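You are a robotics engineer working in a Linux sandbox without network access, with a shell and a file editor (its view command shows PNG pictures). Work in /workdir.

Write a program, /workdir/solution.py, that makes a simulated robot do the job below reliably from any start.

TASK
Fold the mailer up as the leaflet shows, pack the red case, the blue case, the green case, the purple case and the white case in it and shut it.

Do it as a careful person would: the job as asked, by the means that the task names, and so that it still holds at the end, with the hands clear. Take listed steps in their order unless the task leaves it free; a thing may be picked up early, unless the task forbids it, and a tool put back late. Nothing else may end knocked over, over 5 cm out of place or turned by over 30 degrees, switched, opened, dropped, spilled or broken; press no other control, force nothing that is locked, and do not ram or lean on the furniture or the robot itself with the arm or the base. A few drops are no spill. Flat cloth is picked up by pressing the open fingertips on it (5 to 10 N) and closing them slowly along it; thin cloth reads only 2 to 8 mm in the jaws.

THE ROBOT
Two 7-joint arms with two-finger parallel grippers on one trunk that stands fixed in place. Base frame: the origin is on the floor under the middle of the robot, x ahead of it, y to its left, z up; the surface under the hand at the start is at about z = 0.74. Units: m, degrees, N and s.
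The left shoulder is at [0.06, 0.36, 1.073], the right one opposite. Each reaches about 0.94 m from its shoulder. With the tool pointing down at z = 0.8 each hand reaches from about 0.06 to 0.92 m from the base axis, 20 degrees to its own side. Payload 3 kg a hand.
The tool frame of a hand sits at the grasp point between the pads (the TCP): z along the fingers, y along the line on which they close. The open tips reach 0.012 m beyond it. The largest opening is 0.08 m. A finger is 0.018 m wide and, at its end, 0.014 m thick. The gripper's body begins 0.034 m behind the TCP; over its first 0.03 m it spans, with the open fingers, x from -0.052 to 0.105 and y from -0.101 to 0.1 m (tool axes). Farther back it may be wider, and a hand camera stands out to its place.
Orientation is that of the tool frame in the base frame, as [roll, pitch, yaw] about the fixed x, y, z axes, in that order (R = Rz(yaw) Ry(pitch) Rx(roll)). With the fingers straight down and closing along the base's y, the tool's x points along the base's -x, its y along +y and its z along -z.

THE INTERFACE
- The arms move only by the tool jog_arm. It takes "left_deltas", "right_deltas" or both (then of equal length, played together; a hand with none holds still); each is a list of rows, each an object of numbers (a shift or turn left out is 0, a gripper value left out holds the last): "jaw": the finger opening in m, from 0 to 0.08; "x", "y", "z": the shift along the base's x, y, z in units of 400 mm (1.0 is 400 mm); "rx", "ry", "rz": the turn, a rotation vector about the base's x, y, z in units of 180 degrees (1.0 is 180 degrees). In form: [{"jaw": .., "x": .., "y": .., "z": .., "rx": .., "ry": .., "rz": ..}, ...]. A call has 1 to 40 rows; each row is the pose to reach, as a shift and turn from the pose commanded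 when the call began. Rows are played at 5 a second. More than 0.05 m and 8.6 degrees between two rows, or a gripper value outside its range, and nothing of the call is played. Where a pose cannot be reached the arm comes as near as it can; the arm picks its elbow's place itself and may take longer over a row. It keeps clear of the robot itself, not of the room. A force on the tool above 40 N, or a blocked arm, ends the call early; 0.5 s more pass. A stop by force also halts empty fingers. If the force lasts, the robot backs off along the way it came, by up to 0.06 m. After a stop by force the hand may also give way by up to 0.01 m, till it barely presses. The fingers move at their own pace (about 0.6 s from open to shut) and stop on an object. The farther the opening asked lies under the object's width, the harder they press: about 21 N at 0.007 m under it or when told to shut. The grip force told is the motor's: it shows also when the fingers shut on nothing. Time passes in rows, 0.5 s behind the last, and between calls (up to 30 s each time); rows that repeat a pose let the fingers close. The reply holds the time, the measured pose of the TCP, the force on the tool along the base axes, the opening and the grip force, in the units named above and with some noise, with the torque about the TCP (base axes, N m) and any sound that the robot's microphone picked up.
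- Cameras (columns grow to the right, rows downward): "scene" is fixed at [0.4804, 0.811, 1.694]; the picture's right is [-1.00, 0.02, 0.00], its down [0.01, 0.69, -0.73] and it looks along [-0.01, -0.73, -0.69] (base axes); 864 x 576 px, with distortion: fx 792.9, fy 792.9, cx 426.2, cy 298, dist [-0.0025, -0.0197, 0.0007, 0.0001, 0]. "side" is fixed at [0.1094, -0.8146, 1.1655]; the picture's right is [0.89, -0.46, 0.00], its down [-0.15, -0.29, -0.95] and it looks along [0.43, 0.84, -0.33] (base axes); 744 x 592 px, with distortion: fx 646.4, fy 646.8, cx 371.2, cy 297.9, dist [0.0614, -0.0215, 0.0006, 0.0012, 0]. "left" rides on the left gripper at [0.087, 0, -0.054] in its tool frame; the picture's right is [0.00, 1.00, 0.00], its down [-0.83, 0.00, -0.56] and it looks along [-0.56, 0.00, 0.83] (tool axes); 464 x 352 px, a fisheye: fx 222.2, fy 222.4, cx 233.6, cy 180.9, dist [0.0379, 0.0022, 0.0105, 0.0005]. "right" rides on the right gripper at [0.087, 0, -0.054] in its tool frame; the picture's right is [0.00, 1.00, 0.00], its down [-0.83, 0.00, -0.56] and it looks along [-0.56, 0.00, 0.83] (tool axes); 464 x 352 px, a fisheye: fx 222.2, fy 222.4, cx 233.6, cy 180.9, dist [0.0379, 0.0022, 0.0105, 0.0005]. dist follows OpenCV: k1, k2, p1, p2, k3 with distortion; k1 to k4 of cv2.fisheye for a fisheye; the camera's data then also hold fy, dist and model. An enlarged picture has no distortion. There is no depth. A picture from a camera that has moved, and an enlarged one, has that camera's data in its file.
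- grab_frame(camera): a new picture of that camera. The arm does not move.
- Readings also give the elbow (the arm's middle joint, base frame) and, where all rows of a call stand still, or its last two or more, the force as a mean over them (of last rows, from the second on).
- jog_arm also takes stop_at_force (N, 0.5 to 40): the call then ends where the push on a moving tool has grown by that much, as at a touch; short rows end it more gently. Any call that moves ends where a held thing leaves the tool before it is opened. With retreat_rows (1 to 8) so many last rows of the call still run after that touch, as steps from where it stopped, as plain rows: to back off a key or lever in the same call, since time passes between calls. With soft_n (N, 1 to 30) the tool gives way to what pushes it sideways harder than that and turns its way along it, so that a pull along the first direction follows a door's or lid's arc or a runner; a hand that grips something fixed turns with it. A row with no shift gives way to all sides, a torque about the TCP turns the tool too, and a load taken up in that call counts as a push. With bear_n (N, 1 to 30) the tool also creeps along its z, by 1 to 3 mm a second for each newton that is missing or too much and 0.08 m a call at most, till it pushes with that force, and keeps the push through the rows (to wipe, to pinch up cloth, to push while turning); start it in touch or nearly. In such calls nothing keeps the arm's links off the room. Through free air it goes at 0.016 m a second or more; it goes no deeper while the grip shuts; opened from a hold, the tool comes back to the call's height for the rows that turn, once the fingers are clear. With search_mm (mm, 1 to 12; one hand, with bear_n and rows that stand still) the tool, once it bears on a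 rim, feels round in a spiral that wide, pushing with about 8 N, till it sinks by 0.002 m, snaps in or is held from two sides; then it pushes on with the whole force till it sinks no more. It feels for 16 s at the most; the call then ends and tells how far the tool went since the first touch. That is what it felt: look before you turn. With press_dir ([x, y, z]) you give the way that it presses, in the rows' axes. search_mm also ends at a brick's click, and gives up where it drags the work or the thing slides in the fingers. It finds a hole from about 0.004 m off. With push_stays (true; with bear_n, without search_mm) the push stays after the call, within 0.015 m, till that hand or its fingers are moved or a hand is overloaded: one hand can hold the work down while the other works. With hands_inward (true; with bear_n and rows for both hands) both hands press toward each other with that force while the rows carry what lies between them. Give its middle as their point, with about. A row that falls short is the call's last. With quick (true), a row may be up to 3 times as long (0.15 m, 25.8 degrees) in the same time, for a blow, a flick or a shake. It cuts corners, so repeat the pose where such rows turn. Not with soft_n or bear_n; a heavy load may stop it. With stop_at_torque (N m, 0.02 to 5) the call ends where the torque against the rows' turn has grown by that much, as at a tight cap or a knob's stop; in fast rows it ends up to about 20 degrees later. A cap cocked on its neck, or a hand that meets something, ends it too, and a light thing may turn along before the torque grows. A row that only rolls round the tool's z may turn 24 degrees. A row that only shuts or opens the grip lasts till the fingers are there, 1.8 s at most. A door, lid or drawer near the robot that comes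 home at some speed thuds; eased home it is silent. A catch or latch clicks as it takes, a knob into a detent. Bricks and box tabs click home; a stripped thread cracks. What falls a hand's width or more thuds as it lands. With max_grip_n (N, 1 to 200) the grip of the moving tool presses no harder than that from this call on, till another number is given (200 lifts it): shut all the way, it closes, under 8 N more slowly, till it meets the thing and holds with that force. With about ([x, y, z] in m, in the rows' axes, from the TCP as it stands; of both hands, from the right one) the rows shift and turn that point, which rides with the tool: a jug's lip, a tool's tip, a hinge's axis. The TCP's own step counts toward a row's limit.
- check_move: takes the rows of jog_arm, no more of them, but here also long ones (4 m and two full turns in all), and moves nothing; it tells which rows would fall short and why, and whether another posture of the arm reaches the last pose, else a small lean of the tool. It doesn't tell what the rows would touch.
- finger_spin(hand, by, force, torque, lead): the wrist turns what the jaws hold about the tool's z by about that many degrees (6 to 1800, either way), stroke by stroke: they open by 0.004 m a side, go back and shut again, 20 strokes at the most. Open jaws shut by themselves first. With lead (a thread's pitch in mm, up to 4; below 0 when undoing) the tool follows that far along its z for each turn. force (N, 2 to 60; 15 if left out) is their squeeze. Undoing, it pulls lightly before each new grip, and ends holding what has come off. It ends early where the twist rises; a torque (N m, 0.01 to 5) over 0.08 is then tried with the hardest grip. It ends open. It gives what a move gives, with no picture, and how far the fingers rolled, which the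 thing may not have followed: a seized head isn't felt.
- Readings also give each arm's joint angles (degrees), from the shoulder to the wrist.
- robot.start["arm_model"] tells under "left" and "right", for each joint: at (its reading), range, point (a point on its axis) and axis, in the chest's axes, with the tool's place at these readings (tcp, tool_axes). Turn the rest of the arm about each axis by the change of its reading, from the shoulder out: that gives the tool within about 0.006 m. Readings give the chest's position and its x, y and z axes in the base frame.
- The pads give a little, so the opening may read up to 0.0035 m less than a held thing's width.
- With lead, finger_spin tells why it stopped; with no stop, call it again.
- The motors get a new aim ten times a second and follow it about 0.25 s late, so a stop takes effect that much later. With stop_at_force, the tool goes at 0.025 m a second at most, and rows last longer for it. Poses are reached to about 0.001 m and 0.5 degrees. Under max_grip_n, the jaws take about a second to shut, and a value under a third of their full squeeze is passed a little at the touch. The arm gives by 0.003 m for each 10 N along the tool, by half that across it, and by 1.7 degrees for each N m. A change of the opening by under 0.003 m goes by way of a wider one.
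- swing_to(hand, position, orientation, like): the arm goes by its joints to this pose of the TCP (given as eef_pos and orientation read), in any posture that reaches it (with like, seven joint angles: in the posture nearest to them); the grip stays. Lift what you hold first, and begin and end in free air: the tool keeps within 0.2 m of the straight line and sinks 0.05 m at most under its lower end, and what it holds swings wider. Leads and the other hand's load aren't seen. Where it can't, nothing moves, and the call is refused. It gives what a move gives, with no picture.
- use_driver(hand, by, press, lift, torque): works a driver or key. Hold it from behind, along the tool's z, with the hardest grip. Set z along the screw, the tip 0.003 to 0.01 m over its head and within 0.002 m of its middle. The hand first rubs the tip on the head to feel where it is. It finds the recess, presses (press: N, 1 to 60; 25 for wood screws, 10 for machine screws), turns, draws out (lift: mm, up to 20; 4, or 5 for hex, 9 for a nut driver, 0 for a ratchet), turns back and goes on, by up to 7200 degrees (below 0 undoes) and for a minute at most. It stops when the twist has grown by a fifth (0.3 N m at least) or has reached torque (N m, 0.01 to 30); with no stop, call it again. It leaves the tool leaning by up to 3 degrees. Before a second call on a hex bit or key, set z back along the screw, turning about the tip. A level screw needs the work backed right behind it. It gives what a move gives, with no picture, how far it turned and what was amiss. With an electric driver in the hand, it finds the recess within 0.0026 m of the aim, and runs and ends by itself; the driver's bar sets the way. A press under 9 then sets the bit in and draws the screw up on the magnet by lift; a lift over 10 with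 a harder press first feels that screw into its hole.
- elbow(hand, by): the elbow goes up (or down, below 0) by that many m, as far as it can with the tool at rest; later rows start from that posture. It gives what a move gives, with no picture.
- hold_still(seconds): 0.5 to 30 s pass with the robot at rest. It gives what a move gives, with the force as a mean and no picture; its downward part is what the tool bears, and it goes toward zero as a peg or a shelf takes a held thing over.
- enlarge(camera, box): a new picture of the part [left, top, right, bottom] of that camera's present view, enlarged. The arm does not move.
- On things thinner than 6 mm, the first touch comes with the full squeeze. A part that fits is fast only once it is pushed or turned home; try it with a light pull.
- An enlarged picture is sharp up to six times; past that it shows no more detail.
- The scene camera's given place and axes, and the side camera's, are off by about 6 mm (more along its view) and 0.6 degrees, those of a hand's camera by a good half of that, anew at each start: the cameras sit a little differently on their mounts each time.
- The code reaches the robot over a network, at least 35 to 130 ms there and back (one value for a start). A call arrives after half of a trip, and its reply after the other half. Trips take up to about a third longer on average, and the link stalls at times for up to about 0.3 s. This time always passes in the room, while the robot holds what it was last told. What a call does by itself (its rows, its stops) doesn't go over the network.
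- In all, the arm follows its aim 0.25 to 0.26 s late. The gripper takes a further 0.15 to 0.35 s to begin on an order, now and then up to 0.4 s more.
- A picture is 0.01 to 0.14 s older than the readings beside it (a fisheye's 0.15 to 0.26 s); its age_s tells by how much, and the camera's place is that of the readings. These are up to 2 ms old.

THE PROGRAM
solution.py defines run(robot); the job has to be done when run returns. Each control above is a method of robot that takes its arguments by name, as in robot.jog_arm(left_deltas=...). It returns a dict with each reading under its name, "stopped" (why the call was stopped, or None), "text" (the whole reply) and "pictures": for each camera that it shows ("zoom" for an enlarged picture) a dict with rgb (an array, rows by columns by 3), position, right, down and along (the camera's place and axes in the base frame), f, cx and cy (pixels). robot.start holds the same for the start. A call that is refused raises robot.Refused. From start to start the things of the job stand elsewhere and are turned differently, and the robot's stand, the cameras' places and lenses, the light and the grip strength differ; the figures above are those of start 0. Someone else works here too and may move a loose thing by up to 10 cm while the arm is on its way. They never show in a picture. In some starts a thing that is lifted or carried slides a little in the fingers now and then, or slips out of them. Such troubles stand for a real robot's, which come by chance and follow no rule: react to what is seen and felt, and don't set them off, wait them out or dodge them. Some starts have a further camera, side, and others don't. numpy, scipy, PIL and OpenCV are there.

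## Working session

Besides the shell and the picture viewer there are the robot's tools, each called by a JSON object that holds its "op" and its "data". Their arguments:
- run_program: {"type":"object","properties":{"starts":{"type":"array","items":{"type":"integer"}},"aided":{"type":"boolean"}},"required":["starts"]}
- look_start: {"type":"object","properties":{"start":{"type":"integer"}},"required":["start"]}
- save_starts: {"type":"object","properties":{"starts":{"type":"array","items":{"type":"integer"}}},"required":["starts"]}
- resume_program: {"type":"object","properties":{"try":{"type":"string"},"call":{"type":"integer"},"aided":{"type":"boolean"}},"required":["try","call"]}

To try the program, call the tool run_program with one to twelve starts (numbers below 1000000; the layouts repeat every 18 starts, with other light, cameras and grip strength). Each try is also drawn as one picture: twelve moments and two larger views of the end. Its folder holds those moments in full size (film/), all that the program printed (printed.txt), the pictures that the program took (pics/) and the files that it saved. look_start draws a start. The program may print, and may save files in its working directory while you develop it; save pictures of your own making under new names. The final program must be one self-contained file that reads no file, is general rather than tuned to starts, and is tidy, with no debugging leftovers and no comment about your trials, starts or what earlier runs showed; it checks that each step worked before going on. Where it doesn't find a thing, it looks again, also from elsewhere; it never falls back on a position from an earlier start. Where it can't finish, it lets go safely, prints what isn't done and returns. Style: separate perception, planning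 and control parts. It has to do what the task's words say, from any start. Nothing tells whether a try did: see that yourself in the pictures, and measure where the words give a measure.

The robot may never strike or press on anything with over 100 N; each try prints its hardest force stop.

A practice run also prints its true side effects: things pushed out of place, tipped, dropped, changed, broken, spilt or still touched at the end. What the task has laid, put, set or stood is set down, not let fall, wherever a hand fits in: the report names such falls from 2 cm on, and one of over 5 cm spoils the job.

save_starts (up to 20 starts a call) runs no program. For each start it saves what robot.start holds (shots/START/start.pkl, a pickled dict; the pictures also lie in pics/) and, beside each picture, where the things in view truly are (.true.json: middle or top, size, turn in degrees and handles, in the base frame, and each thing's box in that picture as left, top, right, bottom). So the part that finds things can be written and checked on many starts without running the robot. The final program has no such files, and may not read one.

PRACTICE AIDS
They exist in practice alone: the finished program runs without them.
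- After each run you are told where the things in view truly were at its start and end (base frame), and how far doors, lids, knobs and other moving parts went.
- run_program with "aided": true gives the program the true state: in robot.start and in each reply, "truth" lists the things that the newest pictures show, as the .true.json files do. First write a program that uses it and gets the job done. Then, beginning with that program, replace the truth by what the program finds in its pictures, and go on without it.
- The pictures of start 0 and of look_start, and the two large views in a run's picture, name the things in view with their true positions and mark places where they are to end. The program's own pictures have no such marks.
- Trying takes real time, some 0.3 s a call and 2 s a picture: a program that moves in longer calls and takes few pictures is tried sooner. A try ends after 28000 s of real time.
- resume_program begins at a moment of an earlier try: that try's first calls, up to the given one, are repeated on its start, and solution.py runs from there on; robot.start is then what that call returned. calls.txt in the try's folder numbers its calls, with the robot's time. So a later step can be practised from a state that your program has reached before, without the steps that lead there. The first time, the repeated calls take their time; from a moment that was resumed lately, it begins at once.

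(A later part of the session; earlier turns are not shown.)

```bash
cd /workdir && sed -n 318,390p src/c_plan.py; sed -n 1,200p src/d_ctrl.py
```

```text
    def crowding(self, place, azimuth):
        fingers, hand = (placed(points, (*place, azimuth)) for points in (FINGER_PRINT, HAND_PRINT))
        value = self.grid.value
        return (60 * np.clip(5 - value(self.low, fingers), 0, None).mean() + 150 * value(self.unknown, fingers).mean()
                + 60 * np.clip(10 - value(self.tall, hand), 0, None).mean() + 60 * value(self.unknown, hand).mean())


@dataclass
class Grasp:
    hand: str
    azimuth: float
    lean: float

    def pose(self, place, height, jaw=None):
        return Pose(vec(*place[:2], height), tool(self.azimuth, self.lean), jaw)


def choose_grasp(case, obstacles, hands=tuple(SHOULDER)):
    """The least crowded way to grip a case, and its cost. Beyond its reach a hand leans back toward its shoulder."""
    options = []
    place = case.pose[:2]
    for hand, azimuth in itertools.product(hands, case.pose[2] + vec(0, 90, 180, 270)):
        distance = stretch(hand, place)
        gain = 3 * max(heading(azimuth) @ (SHOULDER[hand] - place) / distance, 0.01)
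        lean = max(0, distance - REACH) / gain
        twist = abs(wrap(azimuth - AZIMUTH[hand]))
        cost = (obstacles.crowding(place, azimuth) + 0.1 * distance + 0.08 * abs(wrap(azimuth - 180))
                + 3 * lean + 50 * max(0, lean - 15) + 20 * max(0, twist - AZIMUTH_RANGE))
        options.append((cost, Grasp(hand, azimuth, min(lean, 15))))
    return min(options, key=lambda option: option[0])[::-1]


def choose_parking(table, case, hand, obstacles, reserved):
    """A place near a case that the work will not need, and the grasp in which to set it down; None if there is none."""
    grid = table.grid
    good = (clearance(grid, ~table.free) > 28) & (reserved > 34) & (obstacles.low > 45) & (stretch(hand, grid.points) < REACH - 25)
    spots = grid.points[::3, ::3][good[::3, ::3]]
    spots = spots[np.argsort(np.linalg.norm(spots - case.pose[:2], axis=1))[:300]]

    def cost(option):
        spot, azimuth = option
        return (obstacles.crowding(spot, azimuth) + 0.1 * np.linalg.norm(spot - case.pose[:2])
                + 0.4 * (max(0, 70 - grid.value(obstacles.low, spot[None])[0]) + max(0, 50 - grid.value(reserved, spot[None])[0])))

    azimuths = table.edge[2] + vec(180, 90 if hand == 'left' else 270)
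    return min(itertools.product(spots, azimuths), key=cost, default=None)


def lies_packed(mailer, case):
    return (min(abs(mailer.local(case.pose) - slot).max() for slot in SLOTS) < 7
            and abs(wrap(case.pose[2] - mailer.pose[2], 90)) < 12)


def choose_slot(taken, near):
    """The nearest free slot, corners first, edged away from the places that are taken. All are in the mailer frame."""
    def gap(place):
        return min([44, *(abs(place - other).max() for other in taken)])

    slot = min((slot for slot in SLOTS if gap(slot) > 25), key=lambda slot: (not slot[0], np.linalg.norm(slot - near)))
    return slot + max(itertools.product(range(-4, 5), repeat=2), key=lambda shift: gap(slot + shift) - 0.3 * np.hypot(*shift))


def way_round_lid(mailer, place):
    """Points on the way from a place to the open mailer that keep a low hand clear of the raised lid."""
    x, y = mailer.local(place)
    lane = np.copysign(165, x)
    points = [(lane, y)] * int(abs(x) < 165 and y > 60) + [(lane, 20)] * int(y > 30 and not mailer.holds(place))
    return [placed(point, mailer.pose) for point in points]


# ======================================================================================================================
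# Control
# ======================================================================================================================

class Hitch(Exception):
    """A move did not go as planned."""


@dataclass
class Pin:
    """A hand that holds the mailer down."""
    hand: str
    force: float
    frame: Frame            # of the mailer
    offset: np.ndarray      # from the hand to that frame
    renewals: int = 1


class Arms:
    """The robot's arms and hand cameras, in the table frame."""

    def __init__(self, robot):
        self.robot, self.readings = robot, robot.start
        self.aims = {hand: self.measured(hand) for hand in SHOULDER}
        self.mounts = {hand: np.zeros(6) for hand in SHOULDER}
        self.jaws = {hand: self.opening(hand) for hand in SHOULDER}     # as last ordered
        self.greys = {}
        self.clicks = 0
        self.pin = None

    def measured(self, hand):
        axes = Rotation.from_euler('xyz', self.readings[f'{hand}_orientation'], degrees=True).as_matrix()
        return Pose(np.array(self.readings[f'{hand}_eef_pos']) * 1000 - TABLE_Z * UP, axes)

    def force(self, hand):
        return np.array(self.readings.get(f'{hand}_mean force', self.readings[f'{hand}_wrist_force']))

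    def opening(self, hand):
        return self.readings[f'{hand}_opening'] * 1000

    def wait(self, seconds):
        self.readings = self.robot.hold_still(seconds=seconds)

    def view(self, hand):
        picture = self.robot.grab_frame(camera=hand)['pictures'][hand]
        view = View(hand, picture, self.opening(hand), self.mounts[hand], self.greys.get(hand))
        self.greys[hand] = view.grey
        return view

    def swing_elbow(self, hand, swivel):
        """In free air, swings an elbow outward to this angle of the upper arm's joint."""
        turn, pitch, before, elbow, forearm, wrist, flange = self.readings[f'{hand}_joint angles']
        twist = 0.6 * (ELBOW_UP - swivel)
        like = [turn + before - swivel, max(pitch, 0.4 * swivel), swivel, elbow, twist, wrist, flange + 0.7 * (forearm - twist)]
        with suppress(self.robot.Refused):
            self.readings = self.robot.swing_to(hand=hand, position=self.readings[f'{hand}_eef_pos'],
                                                orientation=self.readings[f'{hand}_orientation'], like=like)
        self.aims[hand] = self.measured(hand)

    def raise_elbows(self):
        for hand in SHOULDER:
            if abs(self.readings[f'{hand}_joint angles'][2] - ELBOW_UP) > 35 and self.aims[hand].at[2] > TRAVEL_HEIGHT - 30:
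                self.swing_elbow(hand, ELBOW_UP)

    def hold_down(self, pin):
        self.pin = pin
        self.move({pin.hand: [self.aims[pin.hand]] * 9}, bear_n=pin.force, push_stays=True, press_dir=[0, 0, -1])

    def _follow_pin(self, moved):
        """The mailer goes with the hand that holds it down, which yields a little."""
        if self.pin and self.pin.hand in moved:
            self.pin = None
        elif self.pin:
            self.pin.frame.origin[:2] = self.measured(self.pin.hand).at[:2] + self.pin.offset

    def _renew_pin(self, stopped):
        """Holds the mailer down again if a jolt made that hand let go."""
        pin = self.pin
        if not (pin and pin.renewals and f'({pin.hand} hand)' in stopped):
            return False
        self.aims[pin.hand] = self.measured(pin.hand)
        self.hold_down(replace(pin, renewals=pin.renewals - 1))
        return True

    def _deltas(self, hand, poses):
        """Rows for jog_arm. Small changes of the opening are left out, since the jaws would open wide for them."""
        aim, jaw, rows = self.aims[hand], self.jaws[hand], []
        for pose in poses:
            turn = Rotation.from_matrix(pose.axes @ aim.axes.T).as_rotvec() / np.pi
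            rows.append(dict(zip(('x', 'y', 'z', 'rx', 'ry', 'rz'), map(float, (*(pose.at - aim.at) / 400, *turn)))))
            if pose.jaw is not None and abs(pose.jaw - jaw) > 3.2:
                jaw = float(np.clip(pose.jaw, 0, 80))
                rows[-1]['jaw'] = jaw / 1000
        return rows

    def _note_jaw(self, hand, played, stopped):
        """Keeps track of the ordered opening; a stop halts empty fingers where they are."""
        self.jaws[hand] = [self.jaws[hand], *(row['jaw'] * 1000 for row in played if 'jaw' in row)][-1]
        if stopped and self.readings[f'{hand}_grasp_force'] < 12:
            self.jaws[hand] = self.opening(hand)

    def _note_aim(self, hand, poses, reply, touched_in, options):
        """Keeps track of the commanded pose, from which the next rows count."""
        measured = self.measured(hand)
        if touched_in:
            before, after = [self.aims[hand], *poses][touched_in - 1:touched_in + 1]
            way = (after.at - before.at) / (np.linalg.norm(after.at - before.at) + 1e-9)
            self.aims[hand] = Pose(after.at + way * (way @ (measured.at - after.at)), after.axes)
        elif reply['stopped'] or 'out of reach' in reply['text']:
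            self.aims[hand] = measured
        elif 'bear_n' in options:
            self.aims[hand] = poses[-1].at_height(measured.at[2] - 0.3 * self.force(hand)[2]).opened(None)
        else:
            self.aims[hand] = poses[-1].opened(None)

    def settle(self, hand, gain):
        """In free air, moves the noted aim part of the way to the measured pose, or all the way if that is far off."""
        aim, measured = self.aims[hand], self.measured(hand)
        self.aims[hand], = interpolate(hand, aim, measured, [1 if np.linalg.norm(aim.at - measured.at) > 5 else gain])

    def move(self, paths, step=40.0, turn=8.0, carrying=False, exact=True, **options):
        """Takes the hands along their paths. Tells whether a touch that was asked for ended the move."""
        rows = rows_along(self.aims, paths, step, turn)
        while all(rows.values()):
            deltas = {f'{hand}_deltas': self._deltas(hand, poses[:40]) for hand, poses in rows.items()}
            try:
                self.readings = reply = self.robot.jog_arm(**deltas, **options)
            except self.robot.Refused as refusal:
                raise Hitch(f'a move was refused: {refusal}') from refusal
            text = reply['text']
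            self.clicks += ''.join(re.findall(r'heard:.*', text)).count('click')
            stop = re.search(r'stopped in row (\d+)', text)
            played = int(stop[1]) if stop else 40
            touched = 'as much as was asked' in text
            for hand, poses in rows.items():
                self._note_jaw(hand, deltas[f'{hand}_deltas'][:played], reply['stopped'])
                self._note_aim(hand, poses[:40], reply, touched and min(played, len(poses)), options)
            self._follow_pin(() if 'bear_n' in options else paths)
            if touched:
                return True
            if reply['stopped'] and (carrying or 'held thing left' not in text) and not self._renew_pin(reply['stopped']):
                raise Hitch(reply['stopped'])
            shortfalls = re.findall(r'short by ([\d.]+) m and ([\d.]+)', text)
            if exact and any(float(m) > 0.005 or float(degrees) > 3 for m, degrees in shortfalls):
                raise Hitch('a pose was out of reach')
            rows = {hand: poses[played:] for hand, poses in rows.items()}
        return False

    def way_for(self, hand, poses):
        """Where the other hand has to go, if it is idle, to let this one pass through the poses."""
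        other = other_hand(hand)
        idle, side = self.aims[other], np.sign(SHOULDER[other][1])
        points = np.concatenate([np.linspace(a.at, b.at, 6) for a, b in zip([self.aims[hand], *poses], poses)])
        gap = 245 + 60 * max(abs(pose.axes[1, 1]) for pose in (*poses, idle))
        ahead = points[:, 0] - idle.at[0]
        needed = (side * points[:, 1] + np.sqrt(np.clip(gap ** 2 - 0.3 * ahead ** 2, 0, None))).max()
        if idle.at[2] < 75 or side * idle.at[1] > needed - 10:
            return {}
        return {other: Pose(vec(min(idle.at[0], 720), side * needed, 200), tool(90 * side))}

    def travel(self, goals):
        """Takes the hands up, across and down to poses in free air; one after the other where they might meet."""
        if len(goals) == 1:
            (hand, goal), = goals.items()
            goals = {**self.way_for(hand, [goal]), **goals}
        starts = {hand: self.aims[hand] for hand in goals}
        rises = {hand: max(0, TRAVEL_HEIGHT - start.at[2]) for hand, start in starts.items()}
        turns = [list(goals)]
        if len(goals) == 2:
            left, right = (np.linspace(starts[hand].at[:2], goals[hand].at[:2], 10) for hand in ('left', 'right'))
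            gaps = np.linalg.norm(left - right, axis=1)
            if gaps[0] < 250:
                rises = dict.fromkeys(goals, max(rises.values()))
            if gaps.min() < min(240, gaps[0] - 20, gaps[-1] - 20):
                left_first = np.linalg.norm(left[-1] - right[0]) > np.linalg.norm(right[-1] - left[0])
                turns = [[hand] for hand in sorted(goals, reverse=not left_first)]
        for hands in turns:
            self.move({hand: [starts[hand].shifted(z=rises[hand]), goals[hand].at_height(max(goals[hand].at[2], TRAVEL_HEIGHT)),
                              goals[hand], goals[hand]] for hand in hands}, exact=False)
        for hand, goal in goals.items():
            if np.linalg.norm(self.measured(hand).at - goal.at) > 12 or angle_between(self.measured(hand), goal) > 5:
                raise Hitch('a pose was out of reach')
            self.settle(hand, 0.25)


class Hand:
    """One hand, working in a frame."""

    def __init__(self, arms, name, frame=Frame()):
        self.arms, self.name, self.frame = arms, name, frame

    @property
    def aim(self):
        return self.frame.from_table(self.arms.aims[self.name])

    @property
    def measured(self):
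        return self.frame.from_table(self.arms.measured(self.name))
```

```bash
cd /workdir && cat src/e_job.py; cat dev/debug.py; cat lg; cat show
```

```text
# ======================================================================================================================
# The job
# ======================================================================================================================

class Unfinished(Exception):
    """The job cannot be taken further."""


class Job:
    def __init__(self, robot):
        self.arms = Arms(robot)
        self.mailer = self.table = self.station = None
        self.cases = {}
        self.packed = {}        # places in the mailer frame

    def stages(self):
        return [('finding the mailer and the cases', self.survey),
                ('folding up the sides', self.fold_sides),
                ('bringing the mailer to the edge of the table', self.go_to_station),
                ('folding in the ears', self.fold_ears),
                ('folding and latching the front wall', self.fold_front),
                ('folding the wings', self.fold_wings),
                ('folding the flap and the back wall', self.fold_back),
                ('packing the cases', self.pack),
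                ('shutting the lid', self.shut),
                ('taking the hands clear', self.withdraw)]

    # ---- Looking ----

    def views(self, middle, spread, height, inward=False, lean=0.0):
        """Pictures from both hands, held on either side of a place."""
        with suppress(Hitch):
            self.arms.travel({hand: Pose(vec(middle[0], middle[1] + side * spread, height), tool(90 * side if inward else 180, lean), 80)
                              for hand, side in (('left', 1), ('right', -1))})
        views = [self.arms.view(hand) for hand in SHOULDER]
        self.arms.raise_elbows()
        return views

    def wide_views(self, x=580):
        return self.views((x, 0), 150, 330, lean=-12)

    def near_views(self, focus=PIVOT):
        return self.views(placed(focus, self.mailer.pose), 130, TRAVEL_HEIGHT, inward=True)

    def low_views(self):
        return self.views(placed(PIVOT, self.mailer.pose) - (60, 0), 130, 150)

    def survey(self):
        for x in 580, 480, 680:
            views = self.wide_views(x)
            fit = fit_mailer(views, search_mailer(views, Mailer(vec(600, 0, 0)), range(-180, 180, 6)))
            self.mailer = fit.mailer
            if fit.matched > 0.3:
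                views += self.low_views() + self.near_views()
                fit = fit_mailer(views, self.mailer, calibrate=True)
                self.mailer, self.arms.mounts = fit.mailer, fit.mounts
                self.cases = find_cases(views, CASES, vec(620, 0), vec(300, 420))
                self.table = map_table(views, self.mailer, self.cases.values())
                if fit.matched > 0.75 and self.table:
                    break
        else:
            raise Unfinished('the mailer or the edge of the table was not found')
        for name in CASES:
            if name not in self.cases:
                self.search_case(name)
        self.station = choose_station(self.table, self.mailer)

    def look(self, *unsure):
        """Measures where the mailer and the loose cases are now, and the folds that have just been worked on."""
        views = []
        focus = vec(0, np.clip(PANELS[unsure[0]].hinge[1], -40, 100)) if {'front wall', 'flap'} & set(unsure) else PIVOT
        for vantage, turn in (partial(self.near_views, focus), 30), (self.low_views, 30), (self.wide_views, 180):
            views += vantage()
            fit = refit_mailer(views, self.mailer, unsure, turn)
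            if fit.matched > 0.6:
                self.mailer = fit.mailer
                self.track_cases(views)
                return
        raise Unfinished('the mailer could not be made out')

    def track_cases(self, views):
        """Follows the cases from where they were. One counts as packed once it is seen in a slot, and till it is seen elsewhere."""
        for name, case in self.cases.items() if self.gape() > 60 else ():
            place = placed(self.packed[name], self.mailer.pose) if name in self.packed else case.pose[:2]
            if seen := self.find_case(views, name, place, 110):
                self.packed.pop(name, None)
                if self.fold('back wall') > 14 and lies_packed(self.mailer, seen):
                    self.packed[name] = self.mailer.local(seen.pose)

    def find_case(self, views, name, place, reach):
        """Notes where a case is, if it shows within reach of a place."""
        case = find_cases(views, [name], place, reach).get(name)
        if case and self.mailer.holds(case.pose):
            case = find_cases(views, [name], case.pose[:2], 15, CASE_HEIGHT + CARD).get(name, case)
        if case:
            self.cases[name] = case
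        return case

    def search_case(self, name):
        """Looks all over the table for a case that is not where it was thought to be."""
        middle = placed(PIVOT, self.mailer.pose)
        for vantage in [self.near_views, self.wide_views] + [partial(self.views, (x, middle[1]), 210, 200) for x in (700, 560, 430)]:
            if self.find_case(vantage(), name, vec(620, 0), vec(300, 420)):
                return
        raise Unfinished(f'the {name} case was not found')

    # ---- Trying ----

    def hands(self, side=None):
        """The hand on a side of the mailer and the other one, in a frame in which that side is +x."""
        side = side or lead_side(self.station)
        frame = Frame(self.mailer.pose, side)
        return [Hand(self.arms, hand_at(self.mailer.pose, s), frame) for s in (side, -side)]

    def make_way(self, hand, poses):
        if goals := self.arms.way_for(hand, poses):
            self.arms.move({other: [self.arms.aims[other].at_height(200), goal] for other, goal in goals.items()})

    def let_go(self):
        """Opens fingers that hold card, and lifts the working hand off while the mailer is still held down."""
        for name in SHOULDER:
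            hand = Hand(self.arms, name)
            with suppress(Hitch):
                if self.arms.readings[f'{name}_grasp_force'] > 5 and hand.opening > 0.8:
                    hand.grip(hand.opening + 18)
                if self.arms.pin and self.arms.pin.hand != name:
                    hand.go(hand.aim.at_height(max(hand.aim.at[2], 110)), step=15)

    def attempt(self, action, expected, done, tries=4):
        """Repeats an action, which should leave the folds as expected, till a look shows that it is done."""
        for _ in range(tries):
            if done():
                return
            self.make_room()
            try:
                action()
            except Hitch as hitch:
                print(f'Looking again: {hitch}')
            self.let_go()
            self.mailer = self.mailer.moved(folds=expected)
            self.look(*expected)
        if not done():
            raise Unfinished(f'it did not work in {tries} tries')

    def fold(self, name):
        return self.mailer.folds.get(name, 0)

    # ---- Folding ----

    def fold_sides(self):
        for side in 1, -1:
            name = f'side{side:+}'

            def action():
                lead, helper = self.hands(side)
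                helper.pin_card(0, 28)
                fold_panel(lead, 96.5, 0, 37.5, self.fold(name), 160, 12)

            self.attempt(action, {name: 93, f'front ear{side:+}': -36, f'back ear{side:+}': -36}, lambda: self.fold(name) > 76, 6)

    def fold_ears(self):
        for side in 1, -1:
            ears = {f'front ear{side:+}': -1, f'back ear{side:+}': 1}

            def action():
                lead, helper = self.hands(side)
                helper.pin_card(0, 24, 44)
                for name, end in ears.items():
                    if self.fold(name) < 74:
                        fold_ear(lead, end)
                right_side(lead)

            self.attempt(action, dict.fromkeys(ears, 87), lambda: min(map(self.fold, ears)) >= 74)

    def at_station(self):
        off = self.mailer.pose - self.station
        return abs(off[:2] @ heading(self.table.edge[2])) < 6 and np.hypot(*off[:2]) < 25 and abs(wrap(off[2])) < 5

    def go_to_station(self):
        def action():
            slide = plan_slide(self.mailer.pose, self.station)
            self.make_way(slide.hand, [Frame(pose).to_table(slide.grip) for pose in [self.mailer.pose, *slide.poses[::-4][::-1]]])
            slide_mailer(self.arms, self.mailer, slide)
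            self.mailer = self.mailer.moved(self.station)

        self.attempt(action, {}, self.at_station)

    def fold_front(self):
        clicks = self.arms.clicks

        def action():
            lead, helper = self.hands()
            helper.pin_card(85, 23, 80)
            raise_front(lead, *map(self.fold, ('front wall', 'wall top', 'inner wall')))
            press_inner_wall(lead)
            squeeze_front(lead)
            helper.go(helper.aim.at_height(70), Pose(vec(-170, 60, TRAVEL_HEIGHT), tool(180)))
            latch_front(lead, lambda: self.arms.clicks >= clicks + 2)

        self.attempt(action, {'front wall': 90, 'wall top': 82, 'inner wall': 97}, lambda: self.fold('front wall') > 80)

    def fold_wings(self):
        for side in 1, -1:
            name = f'wing{side:+}'

            def action():
                lead, helper = self.hands(side)
                helper.pin_card(155, 28, 40)
                fold_panel(lead, 91.8, 155, 30, self.fold(name), 158, 10)

            self.attempt(action, {name: 95}, lambda: self.fold(name) > 80, 6)

    def fold_back(self):
        def flap():
            lead, helper = self.hands()
            hold_front_wall(helper, 4.5)
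            crease_flap(lead)
            tip_mailer(helper, 0)

        def back_wall():
            lead, helper = self.hands()
            hold_front_wall(helper, 4.5)
            raise_back_wall(lead, helper)

        self.attempt(flap, {'flap': 65}, lambda: self.fold('flap') > 45)
        self.attempt(back_wall, {'back wall': 24}, lambda: self.fold('back wall') > 14)

    def gape(self):
        return 180 - self.fold('back wall') - self.fold('lid')

    def shut(self):
        def action():
            lead, helper = self.hands()
            if self.gape() < 18:
                press_lid(lead)
                return
            try:
                lower_lid(lead, helper, swing_lid_over(lead, helper, self.fold('back wall'), self.fold('lid')))
                if not any(tuck_flap(lead) for _ in range(3)):
                    raise Hitch('the flap would not go in')
            except Hitch:
                if lead.aim.at[2] < 150 and abs(lead.aim.at[0] - LEAD_X) < 15:
                    release_lid(lead)
                raise

        self.attempt(action, {'back wall': 90, 'lid': 90}, lambda: self.gape() < 7)

    def withdraw(self):
        with suppress(Hitch):
            self.arms.travel({hand: Pose(vec(500, 300 * side, 300), tool(180), 80) for hand, side in (('left', 1), ('right', -1))})

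    # ---- Moving cases ----

    def reserved(self):
        """Distance of each cell of the table from the room that the folding still needs."""
        if self.at_station():
            polygons = [placed(STATION_ROOM, self.mailer.pose)]
        else:
            narrow = self.mailer.moved(folds={'side+1': 90, 'side-1': 90})
            polygons = [placed(STATION_ROOM, self.station)] + plan_slide(self.mailer.pose, self.station).swept(narrow)
        if min(self.fold('side+1'), self.fold('side-1')) <= 76:
            polygons += [placed(SIDES_ROOM, self.mailer.pose)]
        if self.fold('front wall') < 20:
            polygons += [placed(EARS_ROOM, pose) for pose in (self.mailer.pose, self.station)]
        return clearance(self.table.grid, self.table.grid.mask(polygons))

    def obstacles(self, name):
        return Obstacles(self.table, self.mailer, [case for case in self.cases.values() if case.name != name])

    def make_room(self):
        """Moves loose cases out of the way of the folding."""
        for _ in range(12):
            reserved = self.reserved()
            in_the_way = [name for name, case in self.cases.items()
                          if name not in self.packed and self.table.grid.value(reserved, case.outline()).min() < 4]
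            if not in_the_way:
                return
            name = min(in_the_way, key=lambda name: choose_grasp(self.cases[name], self.obstacles(name))[1])
            try:
                self.park(name, reserved)
            except Hitch as hitch:
                print(f'Looking again: {hitch}')
                self.look()
        raise Unfinished('the cases could not be moved out of the way')

    def approach(self, name):
        """Brings a hand over a case, as its own camera then sees it. Returns the grasp."""
        for _ in range(6):
            case = self.cases[name]
            grasp = choose_grasp(case, self.obstacles(name))[0]
            self.arms.travel({grasp.hand: grasp.pose(case.pose, 80, 52)})
            seen = self.find_case([self.arms.view(grasp.hand)], name, case.pose[:2], 110)
            if not seen:
                self.search_case(name)
                continue
            turn = wrap(seen.pose[2] - grasp.azimuth, 90)
            if np.linalg.norm(seen.pose[:2] - case.pose[:2]) < 10 and abs(turn) < 10:
                return replace(grasp, azimuth=grasp.azimuth + turn)
        raise Hitch(f'the {name} case was not where it had been seen')

    def park(self, name, reserved):
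        grasp = self.approach(name)
        case = self.cases[name]
        parking = choose_parking(self.table, case, grasp.hand, self.obstacles(name), reserved)
        if parking is None:
            raise Unfinished(f'there is no room to put the {name} case aside')
        place, azimuth = parking[0], grasp.azimuth if grasp.lean else parking[1]
        goal = replace(grasp, azimuth=azimuth).pose(place, GRIP_HEIGHT)
        self.make_way(grasp.hand, [goal])
        move_case(Hand(self.arms, grasp.hand), grasp.pose(case.pose, GRIP_HEIGHT), [], goal)
        self.cases[name] = Case(name, vec(*place, azimuth))

    def pack(self):
        for _ in range(4 * len(CASES)):
            loose = [name for name in CASES if name not in self.packed]
            if not loose:
                return
            try:
                self.pack_case(loose[0])
            except Hitch as hitch:
                print(f'Looking again: {hitch}')
            self.look()
        raise Unfinished('the cases could not all be packed')

    def pack_case(self, name):
        if choose_grasp(self.cases[name], self.obstacles(name))[0].lean > 2:
            self.park(name, self.reserved())
        grasp = self.approach(name)
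        case, pose = self.cases[name], self.mailer.pose
        slot = choose_slot(self.packed.values(), self.mailer.local(case.pose))
        azimuth = pose[2] - 90 if abs(slot[0]) > 20 else pose[2] + 180 * (grasp.hand != hand_at(pose, 1))
        start = grasp.pose(case.pose, GRIP_HEIGHT + CARD * self.mailer.holds(case.pose))
        goal = Pose(vec(*placed(slot, pose), GRIP_HEIGHT + CARD), tool(azimuth))
        way = [grasp.pose(point, CARRY_HEIGHT) for point in way_round_lid(self.mailer, case.pose)]
        self.make_way(grasp.hand, [*way, goal])
        move_case(Hand(self.arms, grasp.hand), start, way, goal)
        self.cases[name] = Case(name, vec(*goal.at[:2], azimuth))


def run(robot):
    job = Job(robot)
    stages = job.stages()
    for number, (_, stage) in enumerate(stages):
        try:
            stage()
        except (Unfinished, Hitch) as trouble:
            job.let_go()
            print(f'Stopped, since {trouble}. Not done: ' + '; '.join(name for name, _ in stages[number:]) + '.')
            return
    print('The mailer is folded, packed and shut.')


# ---------------- development wrapper ----------------
import pickle, sys, base64, time, traceback
np.set_printoptions(precision=1, suppress=True, linewidth=220)
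LOG=open('log.txt','w')
def log(*a): print(*a,file=LOG); LOG.flush()
TN={'front wall':'front wall','wall top':'wall top','inner wall':'inner wall','back wall':'back wall','lid':'lid','flap':'lid flap'}
for _s,_w in ((1,'right'),(-1,'left')):
    TN.update({f'side{_s:+}':_w+' side',f'front ear{_s:+}':_w+' front ear',f'back ear{_s:+}':_w+' back ear',f'wing{_s:+}':_w+' lid wing'})
def short(n): return ''.join(w[0] for w in n.replace('+1','').replace('-1','').split())+('+' if '+' in n else '-' if '-' in n else '')
class Spy:
    def __init__(s,robot,n=0):
        s.r=robot; s.Refused=robot.Refused; s.n=n; s.T={}; s.now={}; s.job=None; s.last={}; s.t=0
        s.start=robot.start
        if 'left_eef_pos' not in s.start: s.start=robot.hold_still(seconds=.5); s.n+=1
        s.take(s.start)
    def take(s,r):
        s.now={t['name']:t for t in r.get('truth') or []}; s.T.update(s.now); s.t=r.get('time',s.t)
    def truth(s):
        m=s.T.get('mailer')
        if not m: return None
        return Mailer(vec(*np.array(m['centre'][:2])*1000,m['yaw']),{k:s.T['mailer '+v]['now'] for k,v in TN.items() if 'mailer '+v in s.T})
    def __getattr__(s,name):
        def call(**kw):
            r=getattr(s.r,name)(**kw); s.n+=1; s.take(r)
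            if 'time' not in r: return r
            f=sys._getframe(1); names=[]; fr=None
            while f:
                c=f.f_code.co_name; o=f.f_locals.get('self')
                if isinstance(o,Hand) and fr is None: fr=o.frame
                if c not in ('move','go','run','attempt','call','<lambda>','action') and f.f_code.co_filename==Job.look.__code__.co_filename: names.append(c)
                f=f.f_back
            fr=fr or (Frame(s.job.mailer.pose) if s.job and s.job.mailer else Frame())
            o=f"{s.n} {s.t:.0f}s {'<'.join(names[:2])}"
            for h in SHOULDER:
                if h+'_deltas' in kw or np.linalg.norm(r[h+'_wrist_force'])>2.5:
                    p=fr.turn.T@(np.array(r[h+'_eef_pos'])*1000-TABLE_Z*UP-fr.origin); F=fr.turn.T@np.array(r.get(h+'_mean force',r[h+'_wrist_force']))
                    o+=f" |{h[0]} {p[0]:.0f},{p[1]:.1f},{p[2]:.1f} F{F[0]:.0f},{F[1]:.0f},{F[2]:.0f} j{r[h+'_opening']*1000:.1f}/{r[h+'_grasp_force']:.0f}" if h+'_deltas' in kw else f" |{h[0]} y{p[1]:.1f} F{np.linalg.norm(F):.0f}"
            if 'move_case' in names:
                h=[h for h in SHOULDER if h+'_deltas' in kw][0]; tcp=np.array(r[h+'_eef_pos'])*1000; R=Rotation.from_euler('xyz',r[h+'_orientation'],degrees=True).as_matrix()
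                cs=[t for n_,t in s.T.items() if n_.endswith(' case')]
                if cs:
                    t=min(cs,key=lambda t:np.linalg.norm(np.array(t['centre'])*1000-tcp)); o+=f" {t['name'][0]}{((np.array(t['centre'])*1000-tcp)@R).round().astype(int)} t{t.get('tilt')}"
            if name=='swing_to' or 'other arm' in r['text']: o+=' J'+str([np.round(r[h+'_joint angles']).astype(int).tolist() for h in SHOULDER])
            m=s.truth()
            if m:
                ch={k:v for k,v in m.folds.items() if abs(v-s.last.get(k,0))>=2}; s.last.update(ch)
                o+=' | '+' '.join(f'{short(k)}={v:.0f}' for k,v in ch.items())
                if 'pose' not in s.last or np.abs(wrap(m.pose-s.last['pose'])).max()>1.5 or abs(s.T['mailer']['tilt']-s.last['tilt'])>1.5:
                    s.last['pose']=m.pose; s.last['tilt']=s.T['mailer']['tilt']; q=fr.turn.T@(vec(*m.pose[:2],0)-fr.origin); o+=f" M{q[0]:.1f},{q[1]:.1f},{m.pose[2]:.0f} t{s.last['tilt']}"
            extra=[l.replace('out of reach, approached as far as the arm can','OOR').replace('the force on the tool passed its limit','passed its').replace('(the readings are from after the stop); the commanded pose is now the measured one','')[:130] for l in r['text'].split('\n') if l.strip() and not l.startswith(('left_','right_','time:','chest','left joints','right joints','stops so far'))]
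            extra=[re.sub(r'stopped in row (\d+) .*held thing left.*',r'LEFT\1',l) for l in extra]; extra=['touch' if 'as much as was asked' in l else l for l in extra]
            log(o,*extra); return r
        return call
    def snap(s,name,cam='side',at=(0,0,30),size=300):
        try: c=s.r.grab_frame(camera=cam)['pictures'][cam]
        except s.Refused: cam='scene'; c=s.r.grab_frame(camera=cam)['pictures'][cam]
        m=s.truth() or s.job.mailer; d=vec(*placed(at[:2],m.pose),at[2]+TABLE_Z)/1000-c['position']; z=d@c['along']
        u=c['cx']+c['f']*(d@c['right'])/z; v=c['cy']+c['f']*(d@c['down'])/z
        H,W=c['rgb'].shape[:2]; w=c['f']*size/2000/z; hh=w*H/W; u=np.clip(u,w,W-w); v=np.clip(v,hh,H-hh)
        im=np.ascontiguousarray(s.r.enlarge(camera=cam,box=[int(u-w),int(v-hh),int(u+w),int(v+hh)])['pictures']['zoom']['rgb'][...,::-1]); s.n+=2
        cv2.putText(im,name,(5,22),0,0.7,(0,255,255),2); cv2.imwrite(f's_{s.n:03d}.png',im)
TRUE_FOLDS=False; SPY=None; VIEWS=[]
_view=Arms.view
def view(self,hand):
    v=_view(self,hand); VIEWS.append(dict(n=SPY.n,hand=hand,pic={k:x for k,x in v.picture.items()},opening=self.opening(hand),mount=v.mount,grey=v.grey,T=dict(SPY.T),guess=SPY.job.mailer and (SPY.job.mailer.pose,SPY.job.mailer.folds))); return v
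Arms.view=view
_refit=refit_mailer
def refit_mailer(views,guess,unsure,turn):
    t=time.process_time(); f=_refit(views,guess,unsure,turn); m=SPY.truth(); o=f'  FIT {len(views)}v matched {f.matched:.2f} cpu {time.process_time()-t:.1f}'
    if m: o+=f' err {wrap(f.mailer.pose-m.pose)} '+' '.join(f"{short(k)}={v:.0f}/{m.folds.get(k,-99):.0f}" for k,v in f.mailer.folds.items() if k in unsure or abs(v-m.folds.get(k,0))>6)
    else: o+=f' {f.mailer.pose} '+' '.join(f"{short(k)}={f.mailer.folds[k]:.0f}" for k in unsure)
    if m and TRUE_FOLDS: f.mailer.folds.update({k:max(0,m.folds[k]) for k in f.mailer.folds if k in m.folds}); f.matched=max(f.matched,.61)
    log(o); return f
_find=find_cases
def find_cases(views,names,centre,reach,*a,**k):
    F=_find(views,names,centre,reach,*a,**k); o=''
    for n in names:
        t=SPY.T.get(n+' case'); c=F.get(n)
        if c is None:
            if len(views)!=2: o+=f' {n}:none'
        elif t:
            e=np.linalg.norm(c.pose[:2]-np.array(t['centre'][:2])*1000); a_=wrap(c.pose[2]-t['yaw'],90)
            if e>3 or abs(a_)>4 or len(views)==1: o+=f' {n}:{c.pose[:2].round()} m{c.merit:.2f} e{e:.1f} a{a_:.0f}'
    if o: log('  CASES',o)
    return F
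_print=print
def print(*a,**k):
    _print(*a,**k)
    if 'file' not in k: _print('  PRINT',*a,file=LOG)
def state(job):
    plain=lambda o:{k:v for k,v in vars(o).items()}
    t=job.table
    return dict(mailer=job.mailer and plain(job.mailer),cases={n:plain(c) for n,c in job.cases.items()},packed=dict(job.packed),
        table=t and (np.packbits(t.free),t.edge),mounts=job.arms.mounts,greys=job.arms.greys,n=SPY.n,
        rest={k:v for k,v in vars(job).items() if k not in ('arms','mailer','cases','packed','table')})
def restore(job,S):
    job.mailer=Mailer(**S['mailer']); job.cases={n:Case(**c) for n,c in S['cases'].items()}; job.packed=S['packed']
    g=Grid((200,-600),(1100,600),3.0); job.table=Table(g,np.unpackbits(S['table'][0])[:g.shape[0]*g.shape[1]].reshape(g.shape).astype(bool),S['table'][1])
    job.arms.mounts=S['mounts']; job.arms.greys=S['greys']; vars(job).update(S['rest'])
def run(robot):
    global SPY
    import zlib
    S=STATE and pickle.loads(zlib.decompress(base64.b64decode(STATE)))
    SPY=Spy(robot,S['n'] if S else 0); SPY.job=job=Job(SPY); states={}
    if S: restore(job,S)
    try:
        for k,(name,stage) in list(enumerate(job.stages()))[FIRST:LAST+1]:
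            states[k]=state(job); log(f'#### {k} {name} (call {SPY.n}, {SPY.t:.0f} s)'); stage()
            if k==0: log('  mailer',job.mailer.pose,'edge',job.table.edge,'station',job.station,'lead',lead_side(job.station))
        states[LAST+1]=state(job); log('#### END',SPY.n,f'{SPY.t:.0f} s')
    except (Unfinished,Hitch) as e:
        log('#### FAILED',e); print('FAILED',e); job.let_go()
    except Exception:
        log('#### CRASH',traceback.format_exc()); raise
    finally:
        pickle.dump(states,open('states.pkl','wb')); pickle.dump(VIEWS,open('views.pkl','wb'))
        m=SPY.truth()
        if m: log('  TRUE clicks',job.arms.clicks,' '.join(f'{short(k)}={v:.0f}' for k,v in m.folds.items()),'|',' '.join(f"{n[0]}{Frame(m.pose).from_table(Pose(np.array(SPY.T[n+' case']['centre'])*1000-740*UP,np.eye(3))).at.round()}" for n in CASES if n+' case' in SPY.T))
#!/bin/bash
# lg run [stage-regex] : log of stages; lg run : summary
for d in /workdir/runs/$1*; do echo "== $(basename $d)"
if [ -z "$2" ]; then grep -E '^#### (FAILED|END|CRASH)|PRINT|  mailer|TRUE|passed its|blocked|leant|out of reach|OOR|heard: .*thud|^ *File|Error' $d/log.txt | cut -c1-200
else awk -v p="^#### ($2) " '/^####/{on=($0~p)} on' $d/log.txt | grep -vE "${3:-travel|lift:}" | sed -E "s/stopped in row ([0-9]+) .*held thing left.*/LEFT\1/" | cut -c1-170; fi; done
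#!/usr/bin/env python3
import sys,glob,os,cv2,numpy as np
d=sorted(glob.glob('/workdir/runs/*'),key=lambda x:int(os.path.basename(x).split('_')[0]))[-1] if len(sys.argv)<2 or sys.argv[1]=='-' else glob.glob('/workdir/runs/'+sys.argv[1]+'*')[0]
print(d)
for f in glob.glob(d+'/**/log.txt',recursive=True): print(open(f).read())
fs=sorted(glob.glob(d+'/**/s_*.png',recursive=True))
if fs:
    cols=2 if len(fs)<=4 else 3 if len(fs)<=9 else 4
    w={2:700,3:520,4:420}[cols];h=w*3//4-20
    ims=[cv2.resize(cv2.imread(f),(w,h),interpolation=cv2.INTER_AREA) for f in fs]
    while len(ims)%cols: ims.append(np.zeros_like(ims[0]))
    cv2.imwrite('/workdir/v/m.png',np.vstack([np.hstack(ims[i:i+cols]) for i in range(0,len(ims),cols)]))
```

```bash
cd /workdir && ./lg 073_start13 8; ./lg 073_start7 8 | head -70
```

```text
== 073_start13
#### 8 shutting the lid (call 348, 808 s)
350 816s swing_elbow<pin J[[-10, 26, 50, 125, -60, 33, 76], [-14, 14, 18, 122, -6, 45, -82]] | 
352 820s descend<lower |l -87,-65.7,54.6 F-0,-0,-0 j0.0/21 | 
353 822s feel_for<touch |l -88,-65.9,50.3 F-1,-1,0 j0.0/21 |  touch
354 824s hold_down<hold_down |l -87,-65.4,49.3 F-3,-2,18 j0.0/21 | 
356 828s descend<lower |l y-65.9 F20 |r 63,157.3,52.2 F1,0,1 j80.1/0 | 
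357 832s swing_lid_over<shut |l y-66.2 F19 |r 63,12.7,144.5 F0,0,-1 j80.1/0 | l=9 M1.0,-2.0,-90 t2
358 834s swing_lid_over<shut |l y-65.8 F20 |r 62,17.0,113.2 F0,1,3 j80.1/0 | l=7 f=79 M0.7,-1.7,-90 t0
359 836s swing_lid_over<shut |l y-65.9 F19 |r 63,-1.2,106.2 F3,-1,16 j80.1/0 | l=16 f=69
360 840s lower_lid<shut |l -191,-19.9,125.6 F1,0,0 j0.0/21 |r y-1.0 F15 | bw=91
361 842s lower_lid<shut |l -78,21.1,173.9 F1,-0,1 j0.0/21 |r y-1.1 F15 | 
362 844s lower_lid<shut |l -79,3.5,140.8 F-3,-3,6 j0.0/22 | l=31 f=72
363 847s lower_lid<shut |l -77,-35.2,93.3 F-0,-1,2 j0.0/22 |r 64,-36.8,80.9 F0,-0,-1 j80.1/0 | l=66 f=67 M5.7,2.5,-91 t0
364 848s lower_lid<shut |r 62,-32.7,79.5 F0,-0,-0 j70.0/0 | 
365 850s steer<lower_lid |r 62,-32.8,72.4 F-1,1,0 j70.1/0 | 
366 851s lower_lid<shut |l -190,-18.4,128.0 F1,-0,-0 j0.0/22 | 
367 855s lower_lid<shut |l -87,-70.6,63.3 F-0,-1,-0 j0.0/21 |  M4.8,0.2,-93 t0
368 856s descend<lower_lid |l -88,-64.4,51.9 F-0,0,-0 j0.0/21 |r y-32.8 F3 | 
369 859s feel_for<lower_lid |l -88,-65.8,46.8 F0,0,1 j0.0/21 |  touch
370 861s hold_down<hold_down |l -87,-64.9,14.6 F-2,-1,7 j0.0/21 |  M5.8,3.1,-95 t0
371 862s steer<tuck_flap |l y-65.8 F17 |r 62,-32.6,72.2 F0,0,0 j70.2/0 | 
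372 865s steer<tuck_flap |l y-65.8 F17 |r 62,-26.3,72.1 F0,1,1 j53.5/0 | f=93 M5.1,4.2,-94 t0 LEFT13
373 867s steer<tuck_flap |l y-65.8 F18 |r 61,-23.1,68.7 F0,-0,2 j44.2/4 | f=111 LEFT5
374 870s steer<tuck_flap |l y-65.8 F17 |r 61,-20.7,67.1 F0,-0,3 j41.6/3 |  M3.1,5.3,-91 t0 LEFT6
375 871s steer<tuck_flap |l y-65.8 F17 |r 63,-22.2,67.6 F-0,-1,2 j41.4/2 |  M5.1,5.2,-90 t0
376 872s steer<tuck_flap |l y-65.8 F17 |r 61,-23.3,65.7 F-0,1,1 j41.3/2 | l=70 M3.1,5.3,-90 t0
377 874s steer<tuck_flap |l y-65.8 F17 |r 62,-23.1,65.4 F-0,-0,1 j41.2/2 | f=106
378 875s steer<tuck_flap |l y-65.8 F17 |r 63,-23.5,63.6 F-0,0,1 j41.2/2 | l=74 f=102 M5.1,7.2,-90 t0 LEFT3
379 877s steer<tuck_flap |l y-65.8 F17 |r 62,-23.3,62.6 F0,-1,1 j41.1/2 | l=76 f=96
380 878s steer<tuck_flap |l y-65.8 F17 |r 63,-23.0,62.2 F0,1,2 j40.7/1 | 
381 880s steer<tuck_flap |l y-65.8 F17 |r 62,-25.7,60.1 F-0,1,2 j40.6/1 | l=81
382 881s steer<tuck_flap |l y-65.8 F17 |r 62,-31.2,61.2 F0,0,1 j57.5/0 | f=89 M4.1,5.3,-90 t0
383 883s steer<tuck_flap |l y-65.8 F17 |r 61,-31.1,61.5 F0,0,0 j57.6/0 | l=88
384 884s steer<tuck_flap |l y-65.8 F17 |r 62,-31.0,57.8 F-1,-1,2 j57.5/0 | f=87
385 885s steer<tuck_flap |l y-65.8 F17 |r 62,-31.7,51.9 F-0,-1,2 j57.5/0 | f=84
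386 887s let_go<shut |l y-19.4 F18 |r 558,-169.9,108.8 F0,0,1 j57.6/0 | 
390 894s swing_elbow<raise_elbows J[[20, 31, 12, 101, -7, 49, -55], [-9, 20, 22, 120, -10, 42, -70]] | 
  FIT 2v matched 0.97 cpu 2.9 err [-0.4  0.3 -0.4] be+=96/89 w+=107/96 w-=107/96 f=70/84 bw=87/91 l=92/95
== 073_start7
#### 8 shutting the lid (call 322, 747 s)
324 755s swing_elbow<pin J[[-5, 16, 12, 118, -4, 46, -81], [-12, 25, 49, 126, -58, 30, 71]] | 
326 758s descend<lower |r -87,-66.0,53.8 F-0,-0,-1 j0.0/22 | 
327 761s feel_for<touch |r -87,-65.7,50.2 F1,-0,1 j0.0/22 |  touch
328 763s hold_down<hold_down |r -87,-65.4,49.4 F-4,-1,18 j0.0/22 | 
330 767s descend<lower |l 62,157.2,51.7 F1,-0,1 j79.9/0 |r y-65.7 F20 | 
331 771s swing_lid_over<shut |l 63,13.9,143.0 F-1,1,0 j79.9/0 |r y-66.6 F20 | l=9
332 773s swing_lid_over<shut |l 63,17.2,112.8 F0,1,3 j79.9/0 |r y-65.1 F20 | f=79 M0.6,-0.9,-89 t0
333 776s swing_lid_over<shut |l 62,-2.8,102.8 F1,-0,10 j79.9/0 |r y-65.7 F19 | l=21 f=64
334 779s lower_lid<shut |l y-2.7 F10 |r -190,-19.6,126.2 F-0,1,0 j0.0/22 | 
335 781s lower_lid<shut |l y-2.7 F9 |r -77,21.4,174.7 F-0,0,0 j0.0/22 | l=24
336 783s lower_lid<shut |r -78,3.9,138.2 F-0,0,4 j0.0/23 | l=33
337 786s lower_lid<shut |l -63,-36.6,79.6 F-1,-0,0 j79.9/0 |r 77,-37.0,92.4 F-1,-1,2 j0.0/22 | l=67 f=61
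338 787s lower_lid<shut |l 62,-32.8,77.8 F0,-0,0 j70.1/0 | 
339 789s steer<lower_lid |l 63,-32.6,72.9 F-0,1,-1 j70.1/0 | 
340 790s lower_lid<shut |r -190,-19.5,129.0 F0,-0,1 j0.0/22 | l=64
341 794s lower_lid<shut |l y-32.5 F3 |r -87,-71.2,63.2 F-0,1,-0 j0.0/22 | 
342 795s descend<lower_lid |r -87,-65.9,51.8 F-0,-0,0 j0.0/23 | 
343 796s feel_for<lower_lid |l y-32.4 F3 |r -87,-65.7,50.0 F0,-1,1 j0.0/22 |  touch
344 799s hold_down<hold_down |r -87,-65.3,49.2 F-3,-2,15 j0.0/22 | 
345 800s steer<tuck_flap |l 62,-33.0,73.8 F1,1,2 j70.2/0 |r y-65.7 F16 | 
346 803s steer<tuck_flap |l 62,-26.1,70.1 F-1,-1,2 j56.2/2 |r y-65.8 F15 | f=93 M0.9,-4.9,-87 t0 LEFT13
347 806s steer<tuck_flap |l 62,-20.9,68.4 F2,-0,5 j39.8/4 |r y-65.7 F17 | f=126 LEFT10
348 807s steer<tuck_flap |l 62,-19.8,67.1 F2,0,6 j40.6/5 |r y-65.8 F14 | 
349 809s steer<tuck_flap |l 61,-22.0,65.5 F0,2,3 j40.6/3 |r y-65.6 F16 | f=131
350 810s steer<tuck_flap |l 61,-22.6,65.8 F-2,2,2 j40.7/3 |r y-65.7 F16 | 
351 812s steer<tuck_flap |l 62,-23.8,65.4 F-2,2,3 j40.8/4 |r y-65.8 F15 | 
352 813s steer<tuck_flap |l 62,-24.1,65.2 F-2,-0,6 j41.3/6 |r y-65.7 F15 | 
353 814s steer<tuck_flap |l 62,-23.1,64.6 F-2,-0,8 j41.7/7 |r y-65.7 F15 | l=69 f=134
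354 815s steer<tuck_flap |l 62,-23.7,63.3 F-3,-1,12 j41.9/9 |r y-65.6 F15 | l=72 f=138
355 817s steer<tuck_flap |l 62,-23.3,63.0 F-2,0,14 j42.1/10 |r y-65.7 F15 | l=74 f=146
356 818s steer<tuck_flap |l 64,-33.1,56.5 F-1,1,2 j58.1/0 |r y-65.7 F16 | l=81 f=96 M2.5,-6.8,-86 t0
357 820s steer<tuck_flap |l 62,-31.2,60.7 F1,0,1 j58.1/0 |r y-65.7 F15 | 
358 821s steer<tuck_flap |l 62,-31.4,57.6 F0,-0,2 j57.9/0 |r y-65.6 F15 | l=85 f=93
359 822s steer<tuck_flap |l 62,-31.2,53.2 F2,-0,3 j57.9/0 |r y-65.7 F17 | l=91 f=89
360 824s let_go<shut |l 570,147.4,109.1 F0,-0,-0 j58.0/1 |r y-2.0 F14 | l=63 f=80
364 830s swing_elbow<raise_elbows J[[-1, 22, 16, 115, -9, 45, -70], [18, 31, 12, 100, -8, 50, -57]] | 
  FIT 2v matched 0.84 cpu 3.2 err [ 1.7  0.7 -0.7] w+=103/94 w-=104/92 f=63/80 bw=56/25 l=45/49
  CASES  red:[569. 130.] m0.87 e3.6 a0
  CASES  blue:[616. 143.] m0.63 e5.1 a-3
  CASES  green:[627.  49.] m0.90 e4.2 a3
  CASES  purple:[580.  45.] m0.89 e4.1 a1
  CASES  white:[598.  93.] m0.88 e4.2 a-1
366 840s swing_elbow<pin J[[-8, 17, 15, 118, -6, 46, -80], [-6, 22, 42, 127, -52, 25, 61]] | 
368 844s descend<lower |r -88,-65.4,54.7 F1,1,-1 j0.1/31 | 
369 846s feel_for<touch |r -87,-66.0,50.3 F-0,0,1 j0.1/31 |  touch
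370 848s hold_down<hold_down |r -87,-64.9,49.7 F-2,-2,18 j0.1/30 | bw=52
372 852s descend<lower |l 62,43.5,132.5 F-0,0,-0 j80.0/0 |r y-66.0 F20 | 
373 854s swing_lid_over<shut |l 62,-45.9,108.8 F1,0,0 j80.0/0 |r y-65.9 F19 | 
374 856s swing_lid_over<shut |l 62,-25.2,90.8 F-0,-1,-0 j80.0/0 |r y-66.1 F20 | l=66
375 857s swing_lid_over<shut |l 62,-28.2,83.6 F0,0,0 j80.0/0 |r y-66.0 F19 | l=69
376 861s lower_lid<shut |r -190,-19.2,125.7 F-1,1,-0 j0.1/31 | be-=90
377 863s lower_lid<shut |r -77,-21.7,146.0 F-0,-0,0 j0.1/31 |  M0.5,-5.8,-83 t0
378 865s lower_lid<shut |r -78,-33.3,100.2 F0,-1,1 j0.1/30 | l=73
379 866s lower_lid<shut |l -62,-35.5,79.7 F-1,-0,-0 j80.0/0 |r 79,-36.0,92.1 F-0,-1,1 j0.1/31 | l=76 M-1.5,-2.6,-82 t0
380 867s lower_lid<shut |l 62,-32.3,77.8 F-0,0,-0 j70.2/0 | 
381 868s steer<lower_lid |l 62,-32.4,72.8 F-0,-1,1 j70.2/0 | 
382 870s lower_lid<shut |r -190,-19.5,128.3 F1,-0,-1 j0.1/31 | 
383 873s lower_lid<shut |r -88,-71.6,62.5 F1,1,-0 j0.1/31 |  M1.5,-5.7,-81 t0
384 874s descend<lower_lid |r -88,-66.3,51.6 F-0,-1,1 j0.1/31 | l=74
385 876s feel_for<lower_lid |r -88,-65.6,50.3 F0,-0,1 j0.1/31 |  touch
386 879s hold_down<hold_down |r -88,-65.0,49.6 F-2,-2,15 j0.1/30 | 
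387 880s steer<tuck_flap |l 62,-33.0,73.3 F1,0,1 j70.3/0 |r y-65.6 F15 | 
388 885s steer<tuck_flap |l 63,-18.0,73.0 F4,2,13 j41.3/1 |r y-65.4 F17 | l=65 LEFT24
389 887s steer<tuck_flap |l 62,-19.9,71.6 F2,1,6 j41.4/8 |r y-65.9 F16 | l=68 f=78
390 888s steer<tuck_flap |l 62,-20.6,70.1 F4,2,12 j43.6/16 |r y-65.7 F17 | l=71 f=72
391 890s steer<tuck_flap |l 61,-22.6,70.9 F5,3,15 j44.7/22 |r y-65.8 F17 | l=68
392 891s steer<tuck_flap |l 61,-23.0,71.4 F3,4,18 j45.1/26 |r y-65.6 F16 | f=68
393 893s steer<tuck_flap |l 62,-36.9,70.1 F-1,2,3 j70.8/3 |r y-65.5 F17 | l=66 f=65
```

```bash
cd /workdir && ls runs | tail -30; ls runs/073_start13* runs/073_start13*/film; ls v | tail -30; ls x
```

```text
063_start13
063_start3
063_start4
064_start0
064_start13
064_start4
065_start0
065_start13
065_start4
066_start0
066_start13
066_start4
067_start4
068_start0
068_start13
068_start3
068_start4
069_start10
069_start13
069_start4
069_start7
070_start4
071_start5
072_start10
073_start10
073_start13
073_start19
073_start20
073_start23
073_start7
runs/073_start13:
calls.txt
film
film.png
log.txt
pics
printed.txt
solution.py
states.pkl
views.pkl

runs/073_start13/film:
00_0s.png
01_31s.png
02_87s.png
03_116s.png
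04_156s.png
05_216s.png
06_273s.png
07_384s.png
08_477s.png
09_593s.png
10_818s.png
11_900s.png
m.png
rect.png
scenes0.png
scenes1.png
scenes2.png
d1.py
f1.py
near.py
near2.py
```

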